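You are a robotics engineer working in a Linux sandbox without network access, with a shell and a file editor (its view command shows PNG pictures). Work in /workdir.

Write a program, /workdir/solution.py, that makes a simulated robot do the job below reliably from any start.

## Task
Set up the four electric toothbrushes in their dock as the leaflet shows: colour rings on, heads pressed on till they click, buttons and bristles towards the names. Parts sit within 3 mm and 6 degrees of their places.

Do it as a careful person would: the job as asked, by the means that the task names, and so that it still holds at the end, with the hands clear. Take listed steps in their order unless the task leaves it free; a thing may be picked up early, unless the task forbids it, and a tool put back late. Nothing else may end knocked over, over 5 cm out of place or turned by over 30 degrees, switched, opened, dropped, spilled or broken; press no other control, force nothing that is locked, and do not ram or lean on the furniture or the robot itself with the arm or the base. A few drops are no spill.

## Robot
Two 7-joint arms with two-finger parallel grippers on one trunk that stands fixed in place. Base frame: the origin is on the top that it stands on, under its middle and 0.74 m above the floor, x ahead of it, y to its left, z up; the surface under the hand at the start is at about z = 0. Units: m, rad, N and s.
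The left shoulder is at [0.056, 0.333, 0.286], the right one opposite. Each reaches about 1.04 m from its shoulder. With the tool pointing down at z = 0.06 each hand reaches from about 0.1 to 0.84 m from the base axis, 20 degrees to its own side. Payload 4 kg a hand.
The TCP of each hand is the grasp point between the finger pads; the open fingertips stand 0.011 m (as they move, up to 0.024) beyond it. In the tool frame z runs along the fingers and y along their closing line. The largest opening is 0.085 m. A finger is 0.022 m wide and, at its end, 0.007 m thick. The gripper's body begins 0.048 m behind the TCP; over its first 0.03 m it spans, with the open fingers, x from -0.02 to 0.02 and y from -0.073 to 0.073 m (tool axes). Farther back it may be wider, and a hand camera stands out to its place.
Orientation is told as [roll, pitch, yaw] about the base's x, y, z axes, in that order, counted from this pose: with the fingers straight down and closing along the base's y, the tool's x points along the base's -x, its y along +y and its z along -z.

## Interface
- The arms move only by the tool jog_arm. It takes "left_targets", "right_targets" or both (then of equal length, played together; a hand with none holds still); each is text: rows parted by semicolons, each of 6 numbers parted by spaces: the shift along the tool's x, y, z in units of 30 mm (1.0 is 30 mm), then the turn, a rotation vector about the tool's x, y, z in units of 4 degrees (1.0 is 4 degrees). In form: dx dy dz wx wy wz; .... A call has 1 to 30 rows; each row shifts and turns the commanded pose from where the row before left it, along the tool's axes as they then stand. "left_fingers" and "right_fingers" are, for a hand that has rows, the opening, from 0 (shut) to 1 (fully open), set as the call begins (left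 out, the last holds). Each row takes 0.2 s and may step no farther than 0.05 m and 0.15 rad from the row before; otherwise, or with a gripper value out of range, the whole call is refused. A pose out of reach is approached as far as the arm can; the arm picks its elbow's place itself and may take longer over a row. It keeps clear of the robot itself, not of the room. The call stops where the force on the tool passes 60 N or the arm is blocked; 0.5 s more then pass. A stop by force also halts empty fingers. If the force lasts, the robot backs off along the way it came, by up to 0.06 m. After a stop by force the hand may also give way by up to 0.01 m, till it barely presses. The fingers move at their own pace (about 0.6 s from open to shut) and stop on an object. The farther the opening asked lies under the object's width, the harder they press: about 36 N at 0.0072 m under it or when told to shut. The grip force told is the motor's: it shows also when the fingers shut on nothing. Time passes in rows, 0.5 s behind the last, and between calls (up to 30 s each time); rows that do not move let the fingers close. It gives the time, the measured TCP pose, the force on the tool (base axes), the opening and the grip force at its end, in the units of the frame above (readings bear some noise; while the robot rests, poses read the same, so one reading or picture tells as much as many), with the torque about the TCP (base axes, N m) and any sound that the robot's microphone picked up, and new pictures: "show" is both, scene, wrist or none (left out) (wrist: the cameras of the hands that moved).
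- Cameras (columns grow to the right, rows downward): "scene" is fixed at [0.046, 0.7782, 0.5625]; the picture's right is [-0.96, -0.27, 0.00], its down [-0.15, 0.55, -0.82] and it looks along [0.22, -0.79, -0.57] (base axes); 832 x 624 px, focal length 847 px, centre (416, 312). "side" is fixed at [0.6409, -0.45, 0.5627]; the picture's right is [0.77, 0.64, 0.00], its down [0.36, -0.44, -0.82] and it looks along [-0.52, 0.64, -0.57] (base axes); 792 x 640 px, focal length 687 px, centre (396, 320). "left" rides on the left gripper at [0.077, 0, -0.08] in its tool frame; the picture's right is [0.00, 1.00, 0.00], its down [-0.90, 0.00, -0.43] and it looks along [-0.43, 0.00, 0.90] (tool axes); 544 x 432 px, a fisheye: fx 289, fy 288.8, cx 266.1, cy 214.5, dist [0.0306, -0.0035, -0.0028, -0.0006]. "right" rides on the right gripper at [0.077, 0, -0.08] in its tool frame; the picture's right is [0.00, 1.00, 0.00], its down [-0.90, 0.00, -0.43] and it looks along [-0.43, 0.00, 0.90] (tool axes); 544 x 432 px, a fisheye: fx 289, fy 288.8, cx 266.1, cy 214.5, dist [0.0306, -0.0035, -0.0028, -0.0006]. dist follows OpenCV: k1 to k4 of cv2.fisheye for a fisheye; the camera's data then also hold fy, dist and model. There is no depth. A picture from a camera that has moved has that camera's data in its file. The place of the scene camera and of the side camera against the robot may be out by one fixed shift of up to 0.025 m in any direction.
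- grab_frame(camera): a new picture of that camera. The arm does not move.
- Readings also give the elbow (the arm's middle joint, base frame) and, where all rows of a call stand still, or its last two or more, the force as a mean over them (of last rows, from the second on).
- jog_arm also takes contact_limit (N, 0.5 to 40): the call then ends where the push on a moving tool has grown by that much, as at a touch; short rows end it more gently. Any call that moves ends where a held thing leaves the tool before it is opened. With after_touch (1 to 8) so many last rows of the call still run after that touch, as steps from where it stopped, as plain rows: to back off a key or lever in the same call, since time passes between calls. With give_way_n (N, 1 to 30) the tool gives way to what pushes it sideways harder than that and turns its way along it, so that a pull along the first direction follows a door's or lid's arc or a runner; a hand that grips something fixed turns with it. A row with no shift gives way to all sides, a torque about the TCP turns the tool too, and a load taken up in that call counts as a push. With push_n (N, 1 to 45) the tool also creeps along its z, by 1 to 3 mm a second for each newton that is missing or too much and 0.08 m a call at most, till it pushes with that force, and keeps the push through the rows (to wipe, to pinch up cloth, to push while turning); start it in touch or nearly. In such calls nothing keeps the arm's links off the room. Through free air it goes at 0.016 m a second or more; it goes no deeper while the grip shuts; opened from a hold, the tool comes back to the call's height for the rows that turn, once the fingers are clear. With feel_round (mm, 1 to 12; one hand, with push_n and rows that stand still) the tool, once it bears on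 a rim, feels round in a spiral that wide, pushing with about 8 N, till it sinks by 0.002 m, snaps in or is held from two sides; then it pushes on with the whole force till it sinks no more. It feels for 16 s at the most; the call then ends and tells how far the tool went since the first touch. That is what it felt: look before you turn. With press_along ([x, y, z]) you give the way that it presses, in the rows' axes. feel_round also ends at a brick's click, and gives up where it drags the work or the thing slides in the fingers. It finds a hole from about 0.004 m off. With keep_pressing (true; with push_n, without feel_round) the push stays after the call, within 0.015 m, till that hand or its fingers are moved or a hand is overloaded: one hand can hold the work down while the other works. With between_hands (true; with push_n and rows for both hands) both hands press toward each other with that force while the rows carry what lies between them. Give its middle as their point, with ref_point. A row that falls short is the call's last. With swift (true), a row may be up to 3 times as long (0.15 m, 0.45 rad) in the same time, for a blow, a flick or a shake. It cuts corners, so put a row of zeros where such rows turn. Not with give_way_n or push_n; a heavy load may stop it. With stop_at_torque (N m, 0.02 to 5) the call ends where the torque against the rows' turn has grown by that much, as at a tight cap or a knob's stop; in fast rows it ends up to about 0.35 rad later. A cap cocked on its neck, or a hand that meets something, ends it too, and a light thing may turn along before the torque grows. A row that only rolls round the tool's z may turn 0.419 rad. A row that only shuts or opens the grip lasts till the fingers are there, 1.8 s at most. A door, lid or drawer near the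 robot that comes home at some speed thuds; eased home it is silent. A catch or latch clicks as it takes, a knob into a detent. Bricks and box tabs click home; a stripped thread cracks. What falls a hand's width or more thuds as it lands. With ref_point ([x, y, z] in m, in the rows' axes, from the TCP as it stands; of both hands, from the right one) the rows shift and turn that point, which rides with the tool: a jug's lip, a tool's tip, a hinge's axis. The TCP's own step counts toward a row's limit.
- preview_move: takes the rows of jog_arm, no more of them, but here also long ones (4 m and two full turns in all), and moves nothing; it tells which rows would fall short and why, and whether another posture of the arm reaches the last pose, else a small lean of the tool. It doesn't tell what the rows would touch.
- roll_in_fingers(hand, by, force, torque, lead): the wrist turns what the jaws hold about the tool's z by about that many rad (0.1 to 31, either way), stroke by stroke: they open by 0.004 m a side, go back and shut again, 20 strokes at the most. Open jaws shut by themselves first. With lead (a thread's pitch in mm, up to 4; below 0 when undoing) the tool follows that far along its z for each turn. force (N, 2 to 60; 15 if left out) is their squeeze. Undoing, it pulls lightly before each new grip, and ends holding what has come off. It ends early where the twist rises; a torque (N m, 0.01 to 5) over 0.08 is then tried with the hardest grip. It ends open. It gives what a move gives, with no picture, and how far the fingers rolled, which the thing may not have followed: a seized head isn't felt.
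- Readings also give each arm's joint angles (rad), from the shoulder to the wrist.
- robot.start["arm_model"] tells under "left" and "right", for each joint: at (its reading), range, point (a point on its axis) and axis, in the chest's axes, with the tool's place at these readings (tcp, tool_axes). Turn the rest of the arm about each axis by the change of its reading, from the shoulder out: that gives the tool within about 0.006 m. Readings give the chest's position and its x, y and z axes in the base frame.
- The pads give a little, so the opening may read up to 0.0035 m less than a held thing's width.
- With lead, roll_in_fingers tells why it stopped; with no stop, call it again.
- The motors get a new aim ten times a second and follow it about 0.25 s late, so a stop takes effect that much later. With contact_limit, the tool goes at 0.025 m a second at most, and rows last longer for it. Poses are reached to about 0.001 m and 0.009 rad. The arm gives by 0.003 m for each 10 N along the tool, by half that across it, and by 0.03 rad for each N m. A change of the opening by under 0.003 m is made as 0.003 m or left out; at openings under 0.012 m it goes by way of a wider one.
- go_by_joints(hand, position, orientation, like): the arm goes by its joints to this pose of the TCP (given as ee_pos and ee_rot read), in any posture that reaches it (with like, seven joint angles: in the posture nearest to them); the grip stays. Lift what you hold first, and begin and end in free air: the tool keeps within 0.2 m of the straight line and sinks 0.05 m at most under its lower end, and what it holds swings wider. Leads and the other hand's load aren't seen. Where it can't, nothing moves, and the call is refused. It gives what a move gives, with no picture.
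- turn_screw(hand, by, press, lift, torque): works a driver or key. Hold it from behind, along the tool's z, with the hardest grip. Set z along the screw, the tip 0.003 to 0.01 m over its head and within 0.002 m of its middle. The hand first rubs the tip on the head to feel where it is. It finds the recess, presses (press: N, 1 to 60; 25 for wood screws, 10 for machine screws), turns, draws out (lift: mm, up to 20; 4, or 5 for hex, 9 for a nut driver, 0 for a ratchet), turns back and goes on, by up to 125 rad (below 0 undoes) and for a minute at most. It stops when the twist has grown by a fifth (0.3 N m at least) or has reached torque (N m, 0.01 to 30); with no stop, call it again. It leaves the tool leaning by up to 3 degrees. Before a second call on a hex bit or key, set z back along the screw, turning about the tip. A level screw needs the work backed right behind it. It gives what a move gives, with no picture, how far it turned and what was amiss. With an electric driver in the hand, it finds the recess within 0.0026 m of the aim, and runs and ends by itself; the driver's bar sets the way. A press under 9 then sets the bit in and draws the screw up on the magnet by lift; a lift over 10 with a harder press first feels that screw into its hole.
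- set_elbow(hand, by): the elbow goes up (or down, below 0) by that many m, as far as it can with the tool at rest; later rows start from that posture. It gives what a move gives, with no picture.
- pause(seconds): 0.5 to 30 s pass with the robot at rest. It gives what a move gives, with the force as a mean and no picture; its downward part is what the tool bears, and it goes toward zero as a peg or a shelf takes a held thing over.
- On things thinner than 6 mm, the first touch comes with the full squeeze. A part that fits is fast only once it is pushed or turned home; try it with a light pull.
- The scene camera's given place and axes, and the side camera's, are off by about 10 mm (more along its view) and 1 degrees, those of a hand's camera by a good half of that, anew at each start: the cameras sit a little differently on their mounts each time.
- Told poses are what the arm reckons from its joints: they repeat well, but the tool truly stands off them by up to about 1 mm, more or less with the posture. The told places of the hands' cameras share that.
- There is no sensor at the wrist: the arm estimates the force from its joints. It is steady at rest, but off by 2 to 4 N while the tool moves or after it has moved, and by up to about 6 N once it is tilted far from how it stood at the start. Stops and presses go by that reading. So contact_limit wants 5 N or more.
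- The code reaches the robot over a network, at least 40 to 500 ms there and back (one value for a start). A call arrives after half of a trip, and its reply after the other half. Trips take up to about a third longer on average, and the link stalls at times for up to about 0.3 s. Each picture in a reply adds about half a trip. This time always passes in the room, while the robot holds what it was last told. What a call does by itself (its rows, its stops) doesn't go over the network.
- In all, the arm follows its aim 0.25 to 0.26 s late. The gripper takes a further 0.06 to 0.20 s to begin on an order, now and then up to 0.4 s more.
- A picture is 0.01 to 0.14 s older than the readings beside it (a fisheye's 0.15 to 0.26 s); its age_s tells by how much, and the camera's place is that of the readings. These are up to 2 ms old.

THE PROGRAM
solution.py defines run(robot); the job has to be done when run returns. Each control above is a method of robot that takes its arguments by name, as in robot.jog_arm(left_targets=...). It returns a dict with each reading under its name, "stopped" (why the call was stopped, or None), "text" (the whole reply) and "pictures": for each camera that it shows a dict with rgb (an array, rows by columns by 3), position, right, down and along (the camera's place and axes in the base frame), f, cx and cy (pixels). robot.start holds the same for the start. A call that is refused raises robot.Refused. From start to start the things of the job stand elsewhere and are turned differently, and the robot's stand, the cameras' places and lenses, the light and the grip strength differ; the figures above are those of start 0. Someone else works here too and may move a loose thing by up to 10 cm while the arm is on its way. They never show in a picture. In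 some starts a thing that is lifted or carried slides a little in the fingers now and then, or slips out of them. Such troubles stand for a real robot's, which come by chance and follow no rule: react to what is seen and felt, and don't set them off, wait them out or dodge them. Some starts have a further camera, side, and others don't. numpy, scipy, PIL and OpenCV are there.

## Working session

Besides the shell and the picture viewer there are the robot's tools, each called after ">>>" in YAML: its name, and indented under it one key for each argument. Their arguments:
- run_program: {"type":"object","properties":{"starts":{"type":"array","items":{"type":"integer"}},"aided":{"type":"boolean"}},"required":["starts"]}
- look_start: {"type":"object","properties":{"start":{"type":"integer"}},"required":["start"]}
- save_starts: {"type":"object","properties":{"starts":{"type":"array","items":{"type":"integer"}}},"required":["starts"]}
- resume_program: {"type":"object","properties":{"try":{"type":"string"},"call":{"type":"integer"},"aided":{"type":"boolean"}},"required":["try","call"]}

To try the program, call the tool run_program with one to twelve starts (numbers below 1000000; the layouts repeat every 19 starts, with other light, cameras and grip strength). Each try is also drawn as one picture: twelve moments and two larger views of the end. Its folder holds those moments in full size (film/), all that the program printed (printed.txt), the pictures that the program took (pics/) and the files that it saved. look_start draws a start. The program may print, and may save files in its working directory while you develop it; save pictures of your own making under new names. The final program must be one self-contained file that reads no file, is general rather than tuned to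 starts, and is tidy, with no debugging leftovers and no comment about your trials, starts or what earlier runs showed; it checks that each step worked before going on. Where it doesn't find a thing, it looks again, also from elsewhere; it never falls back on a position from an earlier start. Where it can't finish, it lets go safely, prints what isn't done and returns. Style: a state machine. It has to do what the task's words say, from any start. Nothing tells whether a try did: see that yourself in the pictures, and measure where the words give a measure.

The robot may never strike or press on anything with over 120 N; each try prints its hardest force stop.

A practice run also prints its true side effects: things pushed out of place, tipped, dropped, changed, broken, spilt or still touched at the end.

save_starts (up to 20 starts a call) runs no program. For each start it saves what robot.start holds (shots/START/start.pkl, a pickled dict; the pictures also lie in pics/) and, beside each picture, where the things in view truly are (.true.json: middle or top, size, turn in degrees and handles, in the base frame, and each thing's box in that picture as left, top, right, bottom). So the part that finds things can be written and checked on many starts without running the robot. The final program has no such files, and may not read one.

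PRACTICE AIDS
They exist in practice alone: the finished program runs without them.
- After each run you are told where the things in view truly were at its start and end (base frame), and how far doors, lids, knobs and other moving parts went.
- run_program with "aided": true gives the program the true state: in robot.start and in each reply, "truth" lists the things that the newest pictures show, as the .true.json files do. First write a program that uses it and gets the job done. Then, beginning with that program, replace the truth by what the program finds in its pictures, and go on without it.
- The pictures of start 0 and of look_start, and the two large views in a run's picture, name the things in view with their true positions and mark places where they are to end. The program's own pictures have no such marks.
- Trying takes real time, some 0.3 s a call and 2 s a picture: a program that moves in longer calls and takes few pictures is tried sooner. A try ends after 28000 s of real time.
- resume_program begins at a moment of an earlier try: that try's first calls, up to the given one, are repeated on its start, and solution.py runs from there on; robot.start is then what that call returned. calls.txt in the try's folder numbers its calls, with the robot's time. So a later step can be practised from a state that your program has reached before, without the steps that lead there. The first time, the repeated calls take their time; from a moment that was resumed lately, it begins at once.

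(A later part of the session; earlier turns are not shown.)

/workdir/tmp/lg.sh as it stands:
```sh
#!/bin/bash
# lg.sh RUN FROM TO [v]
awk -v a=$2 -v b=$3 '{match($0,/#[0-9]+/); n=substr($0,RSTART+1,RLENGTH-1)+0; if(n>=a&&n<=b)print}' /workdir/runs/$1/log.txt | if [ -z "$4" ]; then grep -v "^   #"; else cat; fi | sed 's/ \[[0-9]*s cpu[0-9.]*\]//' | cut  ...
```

```bash
cd /workdir/tmp; f(){ W=400 ./lg.sh $1 $2 $3 | grep -v "held\|CARRY Ri. *$\|RECOVER\| measure\|CHOOSE ... *$\|GRASP ... *$\|INSPECT\|CARRY Ha\|INSERT Ha" | awk '{ if ($2=="SEARCH"||$2=="SURVEY") {o=$1" "$2" "$3; for(i=4;i<=NF;i++) if (index($i,$3)==1) o=o" "$i; print o} else print}' | cut -c1-80; }; head -1 ../runs/063_start172/log.txt; f 063_start172 200 900 | head -110; echo; head -1 ../runs/063_start171/log.txt; f 063_start171 200 600 | head -50
```

```text
#0 KIND wedge 1
#201-204 RELEASE Ri0 (1,-1,-0)
#204-204 CHOOSE Ri2 left cost 3.3 pitch 30 rise 0.21 aside False
#220-225 INSERT Ri2 gap 1.6 F [ 0.3 -1.8  1.8]
#225-228 RELEASE Ri2 (1,-0,-0)
#228-228 CHOOSE Ri3 right cost 1.7 pitch 0 rise 0.21 aside False
#244-249 INSERT Ri3 gap -0.1 F [0.  0.8 1.9]
#249-252 RELEASE Ri3 (-1,-1,-0)
#252-252 CHOOSE Ri1 left cost 17.2 pitch 52 rise 0.10 aside None
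#252-261 SWEEP Ri1 TROUBLE the purple ring is not as it was
#264-264 CHOOSE Ri1 left cost 16.5 pitch 47 rise 0.19 aside None
#264-273 SWEEP Ri1 stroke [12.1 30.7  0. ]
#273-276 SEARCH Ri1 Ri1(1,0,-0)
#276-276 CLEAR Ha2 right cost 1.7 pitch 0 rise 0.19 aside True
#297-300 RELEASE Ha2 (2,0,0,-1°)
#300-303 SEARCH Ha2 Ha2(1,-1,0,149°)
#303-305 SEARCH Ri2 Ri2(0,-0,1)
#305-305 CHOOSE Ri1 left cost 15.4 pitch 45 rise 0.19 aside None
#305-317 SWEEP Ri1 stroke [-4.8 32.6  0. ]
#317-324 SEARCH Ri1 Ri1(3,1,0)
#324-324 CHOOSE Ri1 left cost 15.5 pitch 49 rise 0.19 aside None
#324-333 SWEEP Ri1 stroke [-4.8 32.6  0. ]
#333-364 SEARCH Ri1 Ri1(0,-1,0)
#364-364 CHOOSE Ri1 left cost 16.1 pitch 48 rise 0.19 aside None
#364-374 SWEEP Ri1 stroke [-13.1  30.3   0. ]
#374-377 SEARCH Ri1 Ri1(-1,-2,-0)
#377-377 CLEAR Ha1 right cost 1.6 pitch 0 rise 0.19 aside True
#398-401 RELEASE Ha1 (1,0,-0,0°)
#401-404 SEARCH Ha1 Ha1(0,-2,-0,-90°)
#404-404 CHOOSE Ri1 right cost 9.7 pitch 12 rise 0.19 aside None
#404-413 SWEEP Ri1 stroke [ 12.9 -87.    0. ]
#413-435 SEARCH Ri1 Ri1(2,-1,1,tilt95/95)
#435-435 CHOOSE Ri1 right cost 18.8 pitch 40L rise 0.20 aside None
#435-448 SWEEP Ri1 stroke [-86.2 -17.8   0. ]
#448-476 SEARCH Ri1 Ri1(1,-1,0,tilt95/89)
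#476-476 CHOOSE Ri1 left cost 18.5 pitch 46L rise 0.20 aside None
#476-482 SWEEP Ri1 TROUBLE the purple ring is not plain to see
#485-507 SEARCH Ri1 Ri1(3,-0,11,tilt95/123)
#507-507 CHOOSE Ri1 left cost 16.7 pitch 41L rise 0.19 aside None
#507-517 SWEEP Ri1 stroke [-32.4   6.2   0. ]
#517-550 SEARCH Ri1 Ri1(3,-1,1,tilt95/94)
#550-550 CHOOSE Ri1 left cost 19.0 pitch 45L rise 0.20 aside None
#550-556 SWEEP Ri1 TROUBLE the purple ring is not plain to see
#559-583 SEARCH Ri1 Ri1(2,-0,1,tilt95/89)
#583-583 CHOOSE Ri1 left cost 19.2 pitch 45L rise 0.20 aside None
#583-589 SWEEP Ri1 TROUBLE the purple ring is not plain to see
#592-617 SURVEY Ri1 Ri1LOST
#617-640 SEARCH Ri1 Ri1LOST
#640-665 SURVEY Ri1 Ri1(2,-4,14,tilt95/69)
#665-665 CHOOSE Ri1 left cost 3.9 pitch 36L rise 0.19 aside True
#665-668 GRASP Ri1 TROUBLE the purple ring is not as it was
#670-670 CHOOSE Ri1 left cost 19.5 pitch 40L rise 0.20 aside None
#670-675 SWEEP Ri1 TROUBLE the purple ring is not as it was
#678-678 CLEAR Ri1 
#678-699 SEARCH Ri1 Ri1(1,-0,11,tilt95/124)
#699-699 CHOOSE Ri1 left cost 17.0 pitch 42L rise 0.19 aside None
#699-705 SWEEP Ri1 TROUBLE the purple ring is not as it was
#708-708 CHOOSE Ri1 left cost 19.2 pitch 39L rise 0.20 aside None
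#708-717 SWEEP Ri1 stroke [-32.8  -3.2   0. ]
#717-738 SEARCH Ri1 Ri1(0,-1,13,tilt95/126)
#738-738 CHOOSE Ri1 left cost 17.6 pitch 47L rise 0.19 aside None
#738-743 SWEEP Ri1 TROUBLE the purple ring is not plain to see
#746-772 SEARCH Ri1 Ri1LOST
#772-793 SURVEY Ri1 Ri1(0,0,11,tilt95/111)
#799-799 CHOOSE Ha1 right cost 0.6 pitch 0 rise 0.21 aside False
#817-820 RELEASE Ha1 (-0,-1,-0,-0°)
#820-820 CHOOSE Ha2 right cost 0.8 pitch 0 rise 0.21 aside False
#838-841 RELEASE Ha2 (1,-1,-0,1°)
#846-846 CHOOSE He0 right cost 3.2 pitch 15 rise 0.20 aside False
#858-859 CARRY He0 
#859-864 INSERT He0 gap 14.0 F [ 0.8 -0.3  0.6]
#864-880 PRESS He0 home True
#880-883 RELEASE He0 (0,-2,0,0°)
#883-883 CHOOSE He2 right cost 1.2 pitch 15 rise 0.20 aside False
#895-896 CARRY He2 
#896-901 INSERT He2 gap 12.5 F [ 1.  -0.1 -0.5]

#0 KIND wedge 3
#203-206 RELEASE Ha0 (-0,1,-1,-0°)
#211-211 CHOOSE Ri0 left cost 0.6 pitch 0 rise 0.21 aside False
#225-230 INSERT Ri0 gap 0.7 F [1.1 0.6 2. ]
#230-233 RELEASE Ri0 (-0,1,-1)
#233-233 CHOOSE Ri1 left cost 1.2 pitch 15 rise 0.21 aside False
#246-251 INSERT Ri1 gap 0.8 F [ 0.9 -0.8  1.9]
#251-254 RELEASE Ri1 (-1,1,-1)
#254-254 CHOOSE Ri2 left cost 1.1 pitch 15 rise 0.21 aside False
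#267-272 INSERT Ri2 gap 1.0 F [ 1.7 -0.5  3. ]
#272-275 RELEASE Ri2 (-0,-0,-1)
#275-275 CHOOSE Ri3 left cost 14.1 pitch 42 rise 0.19 aside None
#275-284 SWEEP Ri3 stroke [-13.8  30.    0. ]
#284-288 SEARCH Ri3 Ri3(-0,0,-0)
#288-288 CHOOSE Ri3 left cost 13.7 pitch 50 rise 0.19 aside None
#288-298 SWEEP Ri3 stroke [ -3.1 -32.9   0. ]
#298-304 SEARCH Ri3 Ri3(-0,-1,-0)
#304-304 CHOOSE Ri3 left cost 15.3 pitch 58 rise 0.19 aside None
#304-314 SWEEP Ri3 stroke [11.5 30.9  0. ]
#314-323 SEARCH Ri3 Ri3(-1,-0,-0)
#323-323 CLEAR Ha1 left cost 1.3 pitch 15 rise 0.19 aside True
#341-344 RELEASE Ha1 (-2,-7,0,-1°)
#344-347 SEARCH Ha1 Ha1(-1,-1,0,119°)
#347-349 SEARCH Ri1 Ri1(-0,0,0)
#349-349 CHOOSE Ri3 left cost 14.6 pitch 51 rise 0.19 aside None
#349-359 SWEEP Ri3 stroke [  5.5 -32.5   0. ]
#359-363 SEARCH Ri3 Ri3(-1,0,-0)
#363-363 CHOOSE Ri3 right cost 15.9 pitch 58 rise 0.19 aside None
#363-375 SWEEP Ri3 stroke [-13.8  30.    0. ]
#375-378 SEARCH Ri3 Ri3(-1,-2,-0)
#378-378 CHOOSE Ri3 left cost 19.4 pitch 61 rise 0.10 aside None
#378-386 SWEEP Ri3 TROUBLE the blue ring is not plain to see
#389-414 SEARCH Ri3 Ri3(-0,-0,0)
#414-414 CLEAR Ha0 left cost 1.1 pitch 0 rise 0.19 aside True
#432-435 RELEASE Ha0 (-1,-1,0,-2°)
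#435-444 SEARCH Ha0 Ha0(0,-1,0,-32°)
#444-446 SEARCH Ri0 Ri0(0,0,1)
#446-446 CHOOSE Ri3 right cost 4.7 pitch 0 rise 0.19 aside True
#462-467 INSERT Ri3 gap -3.5 F [1.6 0.5 0.7]
#467-470 RELEASE Ri3 (3,-2,-0)
#470-473 SEARCH Ri3 Ri3(1,-1,-0)
#483-483 CHOOSE Ha0 right cost 2.1 pitch 15 rise 0.21 aside False
#501-504 RELEASE Ha0 (-0,-0,-1,-1°)
#504-504 CHOOSE Ha1 right cost 1.8 pitch 15 rise 0.21 aside False
#522-525 RELEASE Ha1 (-0,-1,-1,-4°)
#534-534 CHOOSE Ha1 left cost 2.3 pitch 15 rise 0.19 aside False
#552-555 RELEASE Ha1 (0,-0,-1,-1°)
#560-560 CHOOSE Ri3 right cost 1.2 pitch 0 rise 0.21 aside False
#560-568 GRASP Ri3 TROUBLE something is not where it was
#570-575 SEARCH Ri3 Ri3(1,-2,-0)
#575-575 CHOOSE Ri3 right cost 1.1 pitch 15 rise 0.21 aside False
```

```bash
cd /workdir; ls; cmp solution.py dev/solution_060.py && echo same060; wc -l solution.py src/*.py; cat src/*.py | cmp - dev/k.py && echo src_is_k; ls tmp | head -100
```

```text
dev
pics
runs
shots
solution.py
src
src_bak1
src_bak10
src_bak11
src_bak12
src_bak13
src_bak14
src_bak2
src_bak3
src_bak4
src_bak5
src_bak6
src_bak7
src_bak8
src_bak9
start0
tmp
same060
  2566 solution.py
   135 src/a_head.py
   274 src/b_kin.py
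   136 src/c_hand.py
   137 src/d_view.py
   249 src/e_fit.py
   115 src/f_find.py
   381 src/g_parts.py
   660 src/h_scene.py
   550 src/i_job.py
  5203 total
src_is_k
R.pkl
a.png
a1.png
a1.py
a2.png
a2.py
a3.png
a3.py
a4.py
a5.py
a6.py
a7.py
a8.py
b.png
cal.py
cams.py
chk033.py
diag_press.py
diag_state.py
e1.py
e10.py
e11.py
e12.py
e13.py
e14.py
e2.py
e20.py
e21.py
e22.py
e23.py
e24.py
e25.py
e26.py
e27.py
e28.py
e3.py
e4.py
e70.py
e71.py
e72.py
e73.py
ed.py
ends033.png
ep.py
ep_013_start1.pkl
ep_013_start2.pkl
ep_014_start40.pkl
ep_014_start41.pkl
ep_014_start42.pkl
ep_014_start43.pkl
ep_014_start47.pkl
ep_015_start45.pkl
ep_016_start45.pkl
ep_016_start51.pkl
ep_016_start53.pkl
ep_016_start54.pkl
ep_016_start56.pkl
ep_016_start60.pkl
ep_016_start62.pkl
ep_017_start64.pkl
ep_017_start65.pkl
ep_017_start66.pkl
ep_017_start67.pkl
ep_017_start68.pkl
ep_017_start69.pkl
ep_020_start65.pkl
fitdock.py
g1.pkl
g1.py
g10.py
g11.py
g11_0.pkl
g12.py
g13.py
g14.py
g15.py
g2.py
g3.py
g4.py
g5.py
g6.py
g7.py
g8.py
g9.pkl
g9.py
h1.pkl
h1.py
h2.py
h3.py
h4.pkl
h4.py
h5.py
h6.pkl
h6.py
h6.txt
h7.py
held.pkl
held_014_start40.pkl
held_014_start41.pkl
held_014_start42.pkl
```

```bash
cd /workdir; cat src/i_job.py
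```

```text
# ---------------------------------------------------------------- the job

State = Enum("State", "SURVEY CHOOSE SEARCH INSPECT CLEAR SWEEP GRASP CARRY INSERT PRESS RELEASE TAMP VERIFY "
                      "RECOVER FINISH END")

MOST_TROUBLES, MOST_LOOKS, MOST_SURVEYS = 60, 10, 20
TOUCH, HARDEST_PUSH = 7, 48
AIMS = 0.0016 * np.concatenate([[0 * UP], circle(6)[[0, 2, 4, 3, 5, 1]], 1.7 * circle(12)[1::2]])


def cheapest(plans):
    return min(plans, key=lambda plan: plan.cost)


class Job:
    """The state machine. Each state is the method of that name, which returns the next state.

    SURVEY -> CHOOSE -> GRASP -> CARRY -> INSERT (-> PRESS) -> RELEASE -> CHOOSE ... -> VERIFY -> FINISH.
    CHOOSE also sends for SEARCH (a part is missing), INSPECT (a handle's front is not known), SWEEP (a fallen part
    cannot be taken where it is), CLEAR (handles keep the hands from a part) and TAMP (a head has not clicked).
    Trouble in any state leads to RECOVER.
    """

    def __init__(self, robot):
        self.hands = [Hand(robot, side) for side in ("left", "right")]
        self.scene = Scene(self.hands)
        self.hand = self.hands[0]
        self.part = self.plan = self.trapped = None
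        self.grip = self.first_grip = None
        self.twist = self.first_width = 0.0
        self.views, self.riders = [], []
        self.surveys = self.troubles = self.put_offs = 0

    def run(self):
        state = State.SURVEY
        while state is not State.END:
            try:
                state = self.step(state)
            except Trouble as trouble:
                print(f"Trouble in {state.name}: {trouble}")
                self.troubles += 1
                self.scene.setbacks += 1
                state = State.RECOVER if self.troubles < MOST_TROUBLES else State.FINISH

    def step(self, state):
        return getattr(self, state.name.lower())()

    # ---- moves and looks that the states share

    def go(self, hand, posture):
        """Takes a hand to a posture, with the other arm out of the way."""
        for other in self.hands:
            if other is not hand and not other.resting:
                self.move(other, other.rest)
        self.move(hand, posture)

    def move(self, hand, posture):
        self.hand = hand
        spheres = hand_spheres(hand.opening)
        if self.scene.held:
            spheres = np.concatenate([spheres, self.part.spheres(self.grip)])
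        hand.travel(posture, self.scene.obstacles(hand, resting=False), spheres)

    def rise(self, height):
        """Draws the working hand up, at a slant if something hangs over it."""
        position, axes = self.hand.pose
        columns = position + np.linspace(0.2, 1, 8)[:, None, None] * height * WAYS_UP
        for space in (self.scene.screens, Space(self.scene.screens, self.scene.others(self.part))):
            room = space.hand_room(columns, axes, hand_spheres(self.hand.opening)).min(0)
            if room[0] > 0:
                break
        self.hand.glide((position + height * WAYS_UP[np.minimum(room, 0).argmax()], axes), step=0.015)

    def see(self, pose=None):
        """A new picture from the working hand, after it has gone to the pose."""
        if pose is None:
            self.hand.look()
        else:
            self.hand.glide(pose, look=True)
        view = self.scene.take(self.hand)
        if self.scene.held:
            self.check_held(view)
        return view

    def see_from_best(self, target, merit, *but):
        """A picture of the target from a place of merit that has not been tried since the last progress, if any."""
        tried = np.array([view.place for view in self.views] + [-UP])

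        def fresh_merit(eyes):
            return merit(eyes) - 0.7 * np.exp(-length(eyes[:, None] - tried).min(1) / 0.06)

        cover = self.scene.cover(*but)
        vantage = cheapest(Vantage(self.scene, hand, target, fresh_merit, cover) for hand in self.hands)
        if math.isinf(vantage.cost):
            return None
        self.go(vantage.hand, vantage.posture)
        self.hand.open_wide()
        self.views = self.views[1 - MOST_LOOKS:] + [self.see()]
        return self.views[-1]

    def all_there(self, view):
        """Tells whether the picture shows the parts where they were; if not, older pictures no longer count."""
        if self.scene.observe(view):
            return True
        self.views = [view]
        return False

    def holding(self):
        return self.hand.opening > 0.004

    def put_down(self):
        """Lowers what is held, if anything, till it touches, and lets it go there."""
        hand, part = self.hand, self.scene.held
        if part:
            hand.glide(raised(hand.pose, -0.005 - part.lowest(compose(hand.pose, self.grip))), step=0.005, touch=TOUCH)
            hand.fingers(self.plan.opening)
            part.pose, part.lost, self.scene.held = compose(hand.pose, self.grip), True, None
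            self.rise(LEAST_RISE)

    def check_held(self, view):
        """Makes sure that the part is still in the fingers, and measures how far it has slid or swung in them."""
        part = self.part
        if not self.holding():
            raise Trouble(f"the {part.name} has left the fingers")
        position, axes = compose(view.tool, self.first_grip)
        pads = view.tool[0] + (FINGERTIP - part.bite) * view.tool[1][:, 2]
        ahead = unit(np.cross(view.tool[1][:, 1], axes[:, 2]))
        frame = np.stack([ahead, np.cross(axes[:, 2], ahead), axes[:, 2]], -1)
        sags, play = part.looseness(self.first_width - self.hand.opening)
        spread = (0.001 if self.plan.lying else 0.0003, 0.001, 0.002, *(np.array(play) / 2 + 1e-4))
        sags = np.outer(sags, axes[:, 2])
        if self.plan.lying:
            sags = np.vstack([sags, 0.004 * axes @ self.plan.origin[1][2]])
        swings = [times * angle * axis for angle, axis in zip(play[:2], frame.T) if angle > 0.02
                  for times in (1, -1, 2, -2)]
        best = 0
        for sag in sags:
            for swing in [0 * UP] + swings:
                pose = pads + turn(swing) @ (position - sag - pads), turn(swing) @ axes
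                fit = Fit(part.outline, pose, [view], spread, 3, None, frame, pads)
                score = fit.strength * (fit.support > 0.3) / (1 + 20 * length(sag - sags[0]) + 2 * length(swing))
                if score > best:
                    best, self.grip = score, compose(undo(view.tool), fit.pose)
        part.pose = compose(view.tool, self.grip)

    # ---- states: finding things

    def survey(self):
        """Looks round with both hands from high up, and finds all things in those pictures."""
        if self.surveys == MOST_SURVEYS:
            return State.FINISH
        shift = (0, 0.15, -0.1, 0.08)[self.surveys % 4]
        self.surveys += 1
        views = []
        for hand in self.hands:
            if hand.pose[0][2] < 0.305:
                hand.glide(raised(hand.pose, 0.31 - hand.pose[0][2]))
            hand.open_wide()
        for hand in sorted(self.hands, key=lambda hand: hand.inward * hand.pose[0][1]):
            side = math.copysign(2.0, hand.joints[6] * hand.chain.signs[6])
            for swing, lean, spins in ((0.3, -0.3, (side, 0, -side)), (1.0, -0.15, (-side, 0, side))):
                for spin in spins:
                    swing_, lean_ = (swing + abs(shift)) * hand.inward, lean + shift
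                    posture = hand.chain.signs * (swing_, lean_, 0, 1.62, 0, 1.32 - lean_, spin)
                    if np.abs(posture - hand.joints)[:6].max() < 0.3:
                        views.append(self.see(hand.chain.forward(posture)[:2]))
                    else:
                        self.go(hand, posture)
                        views.append(self.see())
        if self.scene.dock:
            self.scene.follow_slabs(views)
        elif not self.scene.chart(views):
            print("The dock, the holder or the leaflet was not found; looking again.")
            return State.SURVEY
        spots = self.scene.spots(views)
        for part in self.scene.parts:
            if part.lost:
                self.scene.locate(part, views, spots)
        for handle in self.scene.parts[:4]:
            for view in views:
                if not handle.lost:
                    self.scene.measure(handle, view, 0.003, stays=True)
        return State.CHOOSE

    def search(self):
        """Looks for a missing part, nearest first to where it was last seen, till an aimed look bears out a find."""
        scene, part = self.scene, self.part
        part.tries += 1
        home = scene.holder[0] if isinstance(part, Head) else WORKPLACE
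        last, leeway = (home, 0.5) if part.pose is None else (part.pose[0] * (1, 1, 0), 0.25)
        promise = scene.table * np.exp(-length(CELLS - last) / leeway)
        ground = CELLS + (scene.ground(CELLS)[..., None] + 0.004) * UP
        suspect = None if part.pose is None else part.middle
        aims = []
        for _ in range(MOST_LOOKS):
            aims.append(CELLS.reshape(-1, 3)[promise.argmax()] + 0.04 * UP if suspect is None else suspect)
            promise *= 1 - 0.8 * np.exp(-length(CELLS - aims[-1] * (1, 1, 0)) / 0.1)
            part.lost, suspect = True, None
            view = self.see_from_best(aims[-1], lambda eyes: 0)
            if view is None:
                continue
            seen = view.past(Space(scene.cover(), scene.slabs(0))).sees(ground)
            promise *= 1 - 0.8 * seen * ramp(0.55 - length(ground - view.place), 0.2)
            self.all_there(view)
            scene.follow_slabs(self.views)
            sureness = scene.locate(part, self.views, scene.spots(self.views))
            if not part.lost and length(aims - part.middle).min() > 0.03:
                suspect = part.middle
            elif sureness > 0.35:
                break
        if not part.lost:
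            return State.CHOOSE
        part.missed, part.tries = True, part.tries + 4
        part.doubted.clear()
        self.views.clear()
        return State.SURVEY

    def inspect(self):
        """Looks at a handle from where its front is likeliest to be, and measures all handles in that picture."""
        scene, handle = self.scene, self.part
        odds = (YAWS == 0) if handle.yaw_doubt < 1 else np.exp(handle.votes / 10)
        fronts = apply(handle.pose[1] @ about_z(YAWS), FRONT)
        target = handle.pose[0] + 0.07 * UP

        def merit(eyes):
            facing = np.maximum(unit(eyes - target) @ fronts.T - 0.1, 0) @ odds / length(eyes - target)
            return facing / facing.max()

        handle.looks += 1
        view = self.see_from_best(target, merit, handle)
        if view is None:
            return State.CHOOSE
        self.all_there(view)
        if scene.seated(handle):
            scene.measure_dock(view)
        for each in scene.parts[:4]:
            if not each.lost:
                scene.measure(each, view, stays=each.plumb)
        return State.CHOOSE

    # ---- states: doing the work

    def choose(self):
        """Decides on the next step. A part that a search has not turned up is left till its turn has come."""
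        scene = self.scene
        scene.follow_handles()
        if self.trapped not in scene.undone() or self.trapped.tries >= MOST_TRIES:
            self.trapped = None
        due = [self.trapped] if self.trapped else scene.due()
        if not due:
            return State.FINISH if scene.undone() else State.VERIFY
        todo = [part for part in due if not part.lost]
        for self.part in scene.parts:
            if self.part.lost and (not self.part.missed or self.part in due and not todo):
                return State.SEARCH
        todo = [part for part in todo if not scene.seated(part)] or todo
        for self.part in todo:
            if isinstance(self.part, Head) and self.part.pressed and scene.seated(self.part):
                return State.TAMP
            if self.part.worth_a_look:
                return State.INSPECT
        strays = [part for part in scene.strays() if part.tries < MOST_TRIES]
        stubborn = [part for part in todo if self.trapped or not part.upright and scene.setbacks % 4 == 3]
        ready = [part for part in todo if self.trapped or not scene.blocked(part)]
        for parts, way in ((stubborn, Removal), ([] if self.trapped else todo, Transfer), (strays, Removal),
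                           (strays, Sweeping), (ready, Removal), (ready, Sweeping)):
            if self.adopt(parts, way):
                return State.SWEEP if way is Sweeping else State.GRASP
        self.part = (ready + strays + todo)[0]
        return State.CLEAR

    def adopt(self, parts, way):
        """Takes up a good plan of that kind for one of the parts; tells whether there is any."""
        plans = []
        for part in parts:
            if not plans or cheapest(plans).cost > 6.5:
                plans += [way(self.scene, hand, part) for hand in self.hands]
        if not plans or math.isinf(cheapest(plans).cost):
            return False
        self.plan = cheapest(plans)
        self.part = self.plan.part
        return True

    def clear(self):
        """Sets aside the nearest handle, if handles are all that keeps the hands from a part that was found twice.

        The part is then fetched out before the handles go back.
        """
        scene, part = self.scene, self.part
        handles = [each for each in scene.parts[:4] if each is not part and not each.lost and each.upright]
        handles = [handle for handle in handles if length((handle.middle - part.middle)[:2]) < 0.2]
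        found_twice = part.pushes or any(length(place - part.middle) < 0.015 for place in part.doubted)
        part.pushes = 0
        plans = (way(scene.without(handles), hand, part) for way in (Removal, Sweeping) for hand in self.hands)
        if found_twice and any(plan.cost < math.inf for plan in plans):
            for handle in sorted(handles, key=lambda handle: length(handle.middle - part.middle)):
                if self.adopt([handle], Removal):
                    self.trapped = part
                    return State.GRASP
        part.doubt()
        return State.CHOOSE

    def sighted(self, view, doubt):
        """Measures the part that the hand is coming down on; the answer is like that of Scene.measure."""
        if not self.all_there(view):
            raise Trouble("something is not where it was")
        scene, plan, part = self.scene, self.plan, self.part
        if isinstance(part, Ring) and part.tries > 1 and part.middle[2] < SHOULDER / 2:
            part.read_stance(view, scene.ground(part.middle[None])[0], Space(scene.cover(part), scene.columns()))
        measured = scene.measure(part, view, doubt)
        (position, axes), planned = plan.pick(), compose(plan.origin, plan.grip)
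        shifted = length(position - planned[0]) > 0.015 or length(turn_of(axes @ planned[1].T)) > 0.45
        if shifted or part.inverted != plan.inverted:
            raise Trouble(f"the {part.name} is not as it was")
        return measured

    def approach(self):
        """Comes down to just above the part, looking on the way; tells the tool's pose at the part."""
        plan, part, hand = self.plan, self.part, self.plan.hand
        part.tries += 1
        self.go(hand, plan.top)
        hand.fingers(plan.opening)
        from_afar = self.sighted(self.see(), 0.01)
        pose = plan.pick()
        if not hand.can_reach(pose):
            raise Trouble(f"the {part.name} is out of reach")
        lead = max(max(a[2], b[2]) + radius for a, b, radius in part.capsules(part.pose)) + 0.042 - pose[0][2]
        from_near = self.sighted(self.see(plan.pick(lead)), 0.004)
        if not (from_afar if from_near is None else from_near):
            part.doubt()
            raise Trouble(f"the {part.name} is not plain to see")
        hand.glide(plan.pick(lead))
        return plan.pick()

    def sweep(self):
        """Pushes a fallen part that the fingers cannot get round into the open."""
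        plan, part, hand = self.plan, self.part, self.plan.hand
        part.pushes += part in self.scene.strays()
        pose = self.approach()
        if hand.glide(pose, step=0.005, touch=TOUCH):
            if hand.pose[0][2] - pose[0][2] > 0.005:
                part.doubt()
                raise Trouble(f"the hand met something on its way down beside the {part.name}")
            pose = hand.pose
        hand.glide((pose[0] + plan.stroke, pose[1]), step=0.005, touch=2 * TOUCH)
        part.pose, part.lost = (part.pose[0] + hand.pose[0] - pose[0], part.pose[1]), True
        self.views.clear()
        self.rise(LEAST_RISE)
        return State.CHOOSE

    def grasp(self):
        """Takes the part and lifts it."""
        scene, plan, part, hand = self.scene, self.plan, self.part, self.plan.hand
        pose = self.approach()
        touched = hand.glide(pose, step=0.005, touch=TOUCH + 2)
        if touched and hand.pose[0][2] - pose[0][2] > 0.004 * plan.lying:
            raise Trouble(f"the hand met something on its way down to the {part.name}")
        self.sighted(self.see(), 0.002)
        hand.glide(plan.pick(touched * (hand.pose[0][2] + 0.003 - plan.pick()[0][2])), step=0.005, touch=2 * TOUCH)
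        hand.fingers(0)
        if not -0.004 < hand.opening - part.width < 0.006:
            part.doubt()
            raise Trouble(f"the fingers missed the {part.name}")
        self.grip = self.first_grip = compose(undo(hand.pose), part.pose)
        self.first_width, self.put_offs = hand.opening, 0
        self.riders = scene.riders(part)
        for rider in self.riders:
            rider.lost = part.moved_laden = True
        scene.held, plan.origin = part, part.pose
        part.gripped()
        top = hand.aim[0] + plan.lift, hand.aim[1]
        way_out = unit(plan.lift) if plan.lying or isinstance(part, Ring) else part.pose[1][:, 2]
        hand.glide((hand.aim[0] + 0.025 * way_out, hand.aim[1]), step=0.008)
        self.see(top)
        return State.CARRY

    def carry(self):
        """Takes the held part to above its goal."""
        scene, plan, part, hand = self.scene, self.plan, self.part, self.hand
        handle = scene.parts[part.slot]
        tools = compose(plan.end(YAWS), undo(self.grip))
        space = scene.obstacles(hand) if plan.aside else scene.obstacles(hand, handle)
        station = Station(hand, tools, np.isfinite(plan.twists), plan.goal[0][2], space, hand_spheres(plan.opening))
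        cost = station.cost + plan.twists + 2 * scene.blind(raised(tools, 0.03), plan.goal[0], handle)
        cost += 0.1 * np.abs(station.top - hand.joints).sum(1) + scene.whim(cost.shape)
        if math.isinf(cost.min()):
            raise Trouble(f"the {part.name} cannot be put down as it is held")
        self.twist = YAWS[cost.argmin()]
        self.go(hand, station.top[cost.argmin()])
        return State.INSERT

    def seat_pose(self, view):
        """The tool's pose with the held part at its goal, as the picture tells it."""
        scene, plan, part = self.scene, self.plan, self.part
        self.all_there(view)
        if not plan.aside:
            handle = scene.parts[part.slot]
            there = scene.measure_dock(view) is not False and (part is handle or scene.seated(handle))
            if not there or length(scene.goal(part)[0] - plan.goal[0]) > 0.015:
                raise Trouble(f"the place for the {part.name} is not where it was")
            if part is not handle:
                scene.measure_seated(handle, view)
            plan.goal = scene.goal(part)
        return compose(plan.end(self.twist), undo(self.grip))

    def insert(self):
        """Lowers the held part till it touches; if that is too high up, it is lifted and aimed anew.

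        So is a head that gets right down unpressed: it is beside its shaft. A head goes on only while the fingers
        still hold its disc squarely, as that alone sets the way its bristles face.
        """
        plan, part, hand = self.plan, self.part, self.hand
        pose = self.seat_pose(self.see())
        head = isinstance(part, Head) and not plan.aside
        if not hand.can_reach(pose):
            raise Trouble(f"the place for the {part.name} is out of reach")
        sags, _ = part.looseness(self.first_width - hand.opening)
        above = part.entry + max(0.012, max(sags) + 0.004)
        snug = 0.04 if plan.aside else part.snug + plan.lying * part.overhang
        for offset in AIMS:
            pose = self.seat_pose(self.see(raised(pose, above)))
            shifted = pose[0] + offset, pose[1]
            hand.glide(raised(shifted, above - 0.004), step=0.005)
            slid = length(self.grip[0] - self.first_grip[0])
            if head and (slid > 0.02 or abs(hand.opening - self.first_width) > 0.00025):
                raise Trouble(f"the {part.name} has shifted in the fingers")
            arrived = hand.glide(raised(shifted, -0.012 - max(slid, -min(sags))), step=0.0025, touch=TOUCH)
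            gap = hand.pose[0][2] - pose[0][2]
            beside = head and gap < 0.002
            if arrived and gap < snug and not beside and self.holding():
                return State.PRESS if head else State.RELEASE
            hand.glide(raised(hand.aim, above - gap), step=0.01)
        raise Trouble(f"the {part.name} does not go in")

    def press(self):
        """Pushes the head down its shaft until it clicks, or slides in the fingers."""
        hand, head = self.hand, self.part
        foot = compose(hand.pose, self.grip)[0][2]
        head.pressed = True
        head.home = hand.push_home(hand.pose[0][2] - foot + self.plan.goal[0][2] - 0.003, HARDEST_PUSH)
        return State.RELEASE

    def release(self):
        """Lets go, draws back, and checks that the part stands where it was put."""
        scene, plan, part, hand = self.scene, self.plan, self.part, self.hand
        position, axes = plan.end(self.twist)
        held = compose(hand.pose, self.grip)
        if not plan.lying:
            axes = about_z(yaw_of(held[1]))
        if isinstance(part, Head) and not (part.home or plan.aside):
            position = position + np.clip(held[0][2] - position[2], 0.005, 0.015) * UP
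        hand.fingers(plan.opening)
        scene.held = None
        if plan.lying:
            part.settle((position, axes))
        part.released((position, axes))
        for rider in self.riders:
            rider.settle((position + rider.seat * axes[:, 2], axes))
        for each in (part, *self.riders):
            each.lost = plan.aside
        if part is self.trapped:
            self.trapped = None
        scene.setbacks = scene.setbacks + 1 if plan.aside else 0
        self.views.clear()
        hand.glide(raised(hand.aim, 0.02), step=0.01)
        self.all_there(self.see(raised(hand.aim, LEAST_RISE - 0.02)))
        return State.CHOOSE

    def tamp(self):
        """Presses a head home that has not clicked, with the shut fingers on its top."""
        scene, head = self.scene, self.part
        head.tries += 1
        plan = cheapest(Tamping(scene, hand, head) for hand in self.hands)
        if math.isinf(plan.cost):
            raise Trouble(f"the {head.name} is out of reach")
        hand = plan.hand
        self.go(hand, plan.top)
        view = self.see()
        if not self.all_there(view):
            raise Trouble("something is not where it was")
        scene.measure_dock(view)
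        pose = compose(scene.goal(head), plan.grip)
        hand.fingers(0)
        hand.glide(raised(pose, 0.03))
        if not hand.glide(raised(pose, -0.005), step=0.0025, touch=TOUCH):
            head.lost = True
            raise Trouble(f"the {head.name} was not felt")
        head.home = hand.push_home(pose[0][2] - 0.005, HARDEST_PUSH) or hand.pose[0][2] - pose[0][2] < 0.002
        hand.glide(raised(pose, 0.06))
        return State.CHOOSE

    def verify(self):
        """Looks at the finished dock from its front."""
        scene = self.scene
        target, front = scene.dock[0] + 0.14 * UP, scene.dock[1] @ FRONT
        view = self.see_from_best(target, lambda eyes: unit((eyes - target) * (1, 1, 0)) @ front, *scene.parts)
        if view is None:
            return State.FINISH
        for handle in scene.parts[:4]:
            handle.lost = scene.measure(handle, view, 0.003, stays=True) is False
        self.all_there(view)
        return State.CHOOSE if any(part.lost for part in scene.parts) else State.FINISH

    # ---- states: when things go wrong, and the end

    def recover(self):
        """Takes stock of the fingers, rises clear, and sets aside a part that is still held.

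        After a run of setbacks, all that is not yet done is looked for anew.
        """
        scene, part, hand = self.scene, self.part, self.hand
        hand.wait()
        self.views.clear()
        if scene.held and not self.holding():
            below = compose(hand.pose, self.grip)[0] * (1, 1, 0), np.eye(3)
            over_seat = length((below[0] - scene.goal(part)[0])[:2]) < 0.02
            part.pose, part.lost, scene.held = scene.goal(part) if over_seat else below, True, None
        if not scene.held and part and hand.opening < part.opening - 0.004:
            hand.fingers(part.opening)
        lowest = compose(hand.pose, self.grip)[0][2] if scene.held else hand.pose[0][2] - FINGERTIP
        if lowest < CRUISE + 0.06:
            self.rise(np.clip(CRUISE - lowest, 0.06, LEAST_RISE + 0.03))
        if scene.held and self.put_offs < 4:
            self.put_offs += 1
            self.plan.set_aside(scene)
            return State.CARRY
        self.put_down()
        if scene.dock and scene.setbacks % 6:
            return State.CHOOSE
        for part in scene.undone():
            part.lost = True
        return State.SURVEY

    def finish(self):
        """Sets down what is still held, puts the arms to rest, and tells what is not done."""
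        scene, hand = self.scene, self.hand
        try:
            self.put_down()
            self.go(hand, hand.rest)
        except Trouble as trouble:
            print(f"The arms are not at rest: {trouble}")
        undone = [part.name for part in scene.undone()]
        print("Not done: " + ", ".join(undone) if undone else "All four toothbrushes are set up.")
        return State.END


def run(robot):
    Job(robot).run()
```

```bash
cd /workdir; diff <(cat src_bak13/*.py) <(cat src/*.py)
```

```text
31c31
< RING_HEIGHT, RING_OUTER, RING_INNER = 0.008, 0.0084, 0.0063
---
> RING_HEIGHT, RING_OUTER, RING_INNER, RING_TAPER = 0.008, 0.00855, 0.0065, 0.00035
886,888c886,894
< def ring_outline(eye):
<     """A ring's silhouette and the edge of its hole; from near by, the edges that its bright top has as well."""
<     spokes = circle(28)
---
> def ring_outline(eye, taper):
>     """A ring's silhouette and the edge of its hole; from near by, the edges that its bright top has as well.
> 
>     Its foot is wider than its middle by the taper.
>     """
>     if eye[2] < RING_HEIGHT / 2:
>         mirrored = ring_outline(eye * (1, 1, -1) + RING_HEIGHT * UP, -taper)
>         return mirrored * (1, 1, -1, 1, 1, -1, 1) + (0, 0, RING_HEIGHT, 0, 0, 0, 0)
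>     spokes, foot, top = circle(28), RING_OUTER + taper, RING_OUTER - taper
894c900
<     edges = [edge(RING_OUTER, RING_HEIGHT, ~near), edge(RING_INNER, RING_HEIGHT, near), edge(RING_OUTER, 0, near),
---
>     edges = [edge(top, RING_HEIGHT, ~near), edge(RING_INNER, RING_HEIGHT, near), edge(foot, 0, near),
896c902
<              flanks(eye, ((0, RING_OUTER), (1, RING_OUTER)), np.linspace(0.002, 0.006, 3))]
---
>              flanks(eye, ((0, foot), (RING_HEIGHT, top)), np.linspace(0.002, 0.006, 3))]
899c905
<         edges += [edge(RING_OUTER, RING_HEIGHT, spokes @ eye > 0.6 * length(eye[:2]), 1), edge(RING_INNER, 0, through)]
---
>         edges += [edge(top, RING_HEIGHT, spokes @ eye > 0.6 * length(eye[:2]), 1), edge(RING_INNER, 0, through)]
1048a1055,1057
> # A ring's axes on its foot, on its side, on its top, and on its side the other way round.
> ON_SIDE = frame_along(unit(circle(24) - UP * 2 * RING_TAPER / RING_HEIGHT))
> STANCES = np.array([np.eye(3), *ON_SIDE[:12], about_y(math.pi), *ON_SIDE[12:]])
1069c1078
<       span, balance         its length, and the height of its centre of mass
---
>       span, balance, taper  its length, the height of its centre of mass, and the slope of its side as it lies
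1074a1084
>       overhang              how far the fingers may reach past its foot when it was taken lying
1083c1093,1094
<     yaw_doubt, roll_doubt, worth_a_look = 0.0, 1e-4, False
---
>     yaw_doubt, roll_doubt, taper, overhang = 0.0, 1e-4, 0.0, 0.0
>     worth_a_look = way_known = False
1088,1089c1099,1100
<         self.lost, self.missed, self.home = True, False, False
<         self.tries = 0
---
>         self.lost, self.missed, self.home, self.inverted = True, False, False, False
>         self.tries = self.pushes = 0
1094c1105
<         self.pose, self.lost = pose, False
---
>         self.pose, self.lost, self.inverted = pose, False, False
1104c1115
<         self.home = False
---
>         self.home, self.pushes = False, 0
1302a1314,1315
>     """A ring has a wide foot and a narrow top. One that stands on its top is noted as upright, but inverted."""
> 
1304a1318
>     taper = RING_TAPER / balance
1306,1307c1320,1321
<     lying_holds, play = (RING_HEIGHT / 2,), (0.008, 0.07, 0)
<     seat, entry, snug = SHOULDER, SHAFT_TOP - SHOULDER, 0.004
---
>     lying_holds, play = (0.005,), (0.008, 0.07, 0)
>     seat, entry, snug, overhang = SHOULDER, SHAFT_TOP - SHOULDER, 0.004, 0.009
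1309d1322
<     outline = staticmethod(ring_outline)
1320a1334,1379
>     def settle(self, pose):
>         super().settle(pose)
>         self.votes = np.zeros(len(STANCES))
> 
>     @property
>     def way_known(self):
>         return self.votes.any()
> 
>     def outline(self, eye):
>         """Which side of an edge is the brighter one is known only while the ring stands."""
>         return ring_outline(eye, -RING_TAPER if self.inverted else RING_TAPER) * ((1,) * 6 + (self.upright,))
> 
>     def stand(self, middle, axes):
>         """Notes the ring with its middle there and its axes, from foot to top, like that."""
>         self.inverted = bool(axes[2, 2] < -0.9)
>         axes = np.eye(3) if self.inverted else axes
>         self.pose = middle - self.balance * axes[:, 2], axes
> 
>     def read_stance(self, view, ground, cover):
>         """Takes in what a picture tells of the way that the fallen ring stands or lies on ground of that height.
> 
>         Its foot is told from its top only from near by.
>         """
>         middle, distance = self.middle, length(view.place - self.middle)
>         present = (STANCES[:, :, 2] @ self.pose[1][:, 2] * (-1 if self.inverted else 1)).argmax()
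>         trial, fits = copy.copy(self), []
>         for axes in STANCES:
>             height = ground + (self.balance if abs(axes[2, 2]) > 0.9 else self.radius)
>             trial.stand(view.on_level(view.project(middle), height), axes)
>             spread = (0.003, 0.003, 0.0005) + ((0.003, 0.003, 1e-4) if trial.upright else (0.015, 0.015, 0.1))
>             fits.append(max((Fit(trial.outline, (trial.pose[0] + shift, trial.pose[1]), [view], spread,
>                                  max(0.75 / distance, 2), cover, pivot=trial.middle + shift)
>                              for shift in (0 * UP, *(0.0016 * circle(3)))), key=lambda fit: fit.strength))
>         votes = np.array([fit.strength * math.sqrt(fit.support) for fit in fits])
>         self.votes += votes if distance < 0.2 else 0.5 * np.maximum(votes, np.roll(votes, len(votes) // 2))
>         best = (self.votes * (1 + 0.01 * STANCES[:, :, 2] @ STANCES[present, :, 2])).argmax()
>         if self.votes[best] > 1.1 * self.votes[present] + 4 and fits[best].count > max(25, 0.45 * fits[best].shown):
>             position, axes = fits[best].pose
>             self.stand(position + self.balance * axes[:, 2], axes if abs(axes[2, 2]) < 0.9 else STANCES[best])
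> 
>     def grips(self, anyhow):
>         """An inverted ring is taken at a slant, so that it can be tipped onto its side."""
>         grips, cost = super().grips(anyhow)
>         slanted = np.isclose(-grips[1][..., 2, 2], math.cos(math.pi / 4), atol=0.01)
>         return grips, np.where(slanted | anyhow | (not self.inverted), cost, np.inf)
> 
1374c1433,1434
< MOST_TRIES = 20
---
> TIPPING = math.radians(77)
> MOST_TRIES, MOST_PUSHES = 36, 3
1514c1574
<         lift = self.ground(middles[:, None] + steps[:, None] * ways[:, None]) + radii
---
>         lift = self.ground(middles[:, None] + steps[:, None] * ways[:, None]) + radii - part.taper * steps
1636c1696,1697
<             spread = doubt, rise, doubt, rise / part.balance, 0.03 + 0.4 * doubt / part.balance, part.roll_doubt
---
>             lean = rise / max(part.balance, Head.balance)
>             spread = doubt, rise, doubt, lean, 0.03 + 0.4 * doubt / part.balance, part.roll_doubt
1641c1702,1703
<         slides, flips = grid(np.array([0, -0.08, 0.08]) * part.span, [0, math.pi] if doubt > 0.003 else [0]).T
---
>         flips = [0, math.pi] if doubt > 0.003 and not part.way_known else [0]
>         slides, flips = grid(np.array([0, -0.08, 0.08]) * part.span, flips).T
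1872c1934
<         self.origin, self.lying = part.pose, not part.upright
---
>         self.origin, self.lying, self.inverted = part.pose, not part.upright, part.inverted
1890c1952
<         How a lying part is rolled makes no difference, nor which way round a ring stands on its edge.
---
>         How a lying part is rolled makes no difference.
1893,1894d1954
<         if isinstance(self.part, Ring) and axes[:, 2] @ self.origin[1][:, 2] < 0:
<             position, axes = position + RING_HEIGHT * axes[:, 2], axes @ about_y(math.pi)
1902,1903c1962,1963
<     A lying head is only stood up on the table, from where it can be taken squarely. A part that is taken out of its
<     seat has to go back at least twice as square as it was.
---
>     A lying head is only stood up on the table, from where it can be taken squarely, and an inverted ring is only
>     tipped onto its side there. A part that is taken out of its seat has to go back at least twice as square as it was.
1909a1970
>         self.tipping = part.inverted and not anyhow
1915c1976
<         if anyhow:
---
>         if anyhow or self.tipping:
1927,1928c1988,1989
<         """Makes the goal a free spot, where the part is to stand or lie as it did where it was taken."""
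<         self.aside, self.flat = True, self.lying
---
>         """Makes the goal a free spot, where the part is to stand or lie as it did before, unless it is tipped."""
>         self.aside, self.flat = True, self.lying or self.tipping
1936a1998,1999
>         if self.tipping:
>             axes = turn(TIPPING * unit(np.cross(UP, axes @ self.grip[1][:, 2]))) @ axes
1951c2014
<     The hand goes by touch, so it may pass closer to things.
---
>     The hand goes by touch, so it may pass closer to things. Pushes that do not get a part off the dock are given up.
1988a2052
>         free &= part.pushes < MOST_PUSHES
2031c2095
< MOST_TROUBLES, MOST_LOOKS, MOST_SURVEYS = 60, 10, 14
---
> MOST_TROUBLES, MOST_LOOKS, MOST_SURVEYS = 60, 10, 20
2317c2381,2382
<         found_twice = any(length(place - part.middle) < 0.015 for place in part.doubted)
---
>         found_twice = part.pushes or any(length(place - part.middle) < 0.015 for place in part.doubted)
>         part.pushes = 0
2331,2334c2396,2403
<         measured = self.scene.measure(self.part, view, doubt)
<         (position, axes), planned = self.plan.pick(), compose(self.plan.origin, self.plan.grip)
<         if length(position - planned[0]) > 0.015 or length(turn_of(axes @ planned[1].T)) > 0.45:
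<             raise Trouble(f"the {self.part.name} is not as it was")
---
>         scene, plan, part = self.scene, self.plan, self.part
>         if isinstance(part, Ring) and part.tries > 1 and part.middle[2] < SHOULDER / 2:
>             part.read_stance(view, scene.ground(part.middle[None])[0], Space(scene.cover(part), scene.columns()))
>         measured = scene.measure(part, view, doubt)
>         (position, axes), planned = plan.pick(), compose(plan.origin, plan.grip)
>         shifted = length(position - planned[0]) > 0.015 or length(turn_of(axes @ planned[1].T)) > 0.45
>         if shifted or part.inverted != plan.inverted:
>             raise Trouble(f"the {part.name} is not as it was")
2357a2427
>         part.pushes += part in self.scene.strays()
2437c2507,2508
<         above, snug = part.entry + max(0.012, max(sags) + 0.004), 0.04 if plan.aside else part.snug
---
>         above = part.entry + max(0.012, max(sags) + 0.004)
>         snug = 0.04 if plan.aside else part.snug + plan.lying * part.overhang
```

```bash
cd /workdir; cat src/*.py > solution.py; cp solution.py dev/solution_064.py; python3 -m py_compile solution.py && echo compiled; awk 'length>120' solution.py | wc -l; python3 -m pyflakes solution.py 2>&1 | head; grep -nE "open\(|truth|pickle|imwrite|import " solution.py; python3 -c "
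import solution; print(solution.run)"; rm -rf __pycache__
```

```text
compiled
0
python3.13: No module named pyflakes
6:import copy
7:import math
8:from enum import Enum
10:import cv2
11:import numpy as np
12:from scipy import ndimage
13:from scipy.spatial.transform import Rotation
<function run at 0x7f547e8a0360>
```

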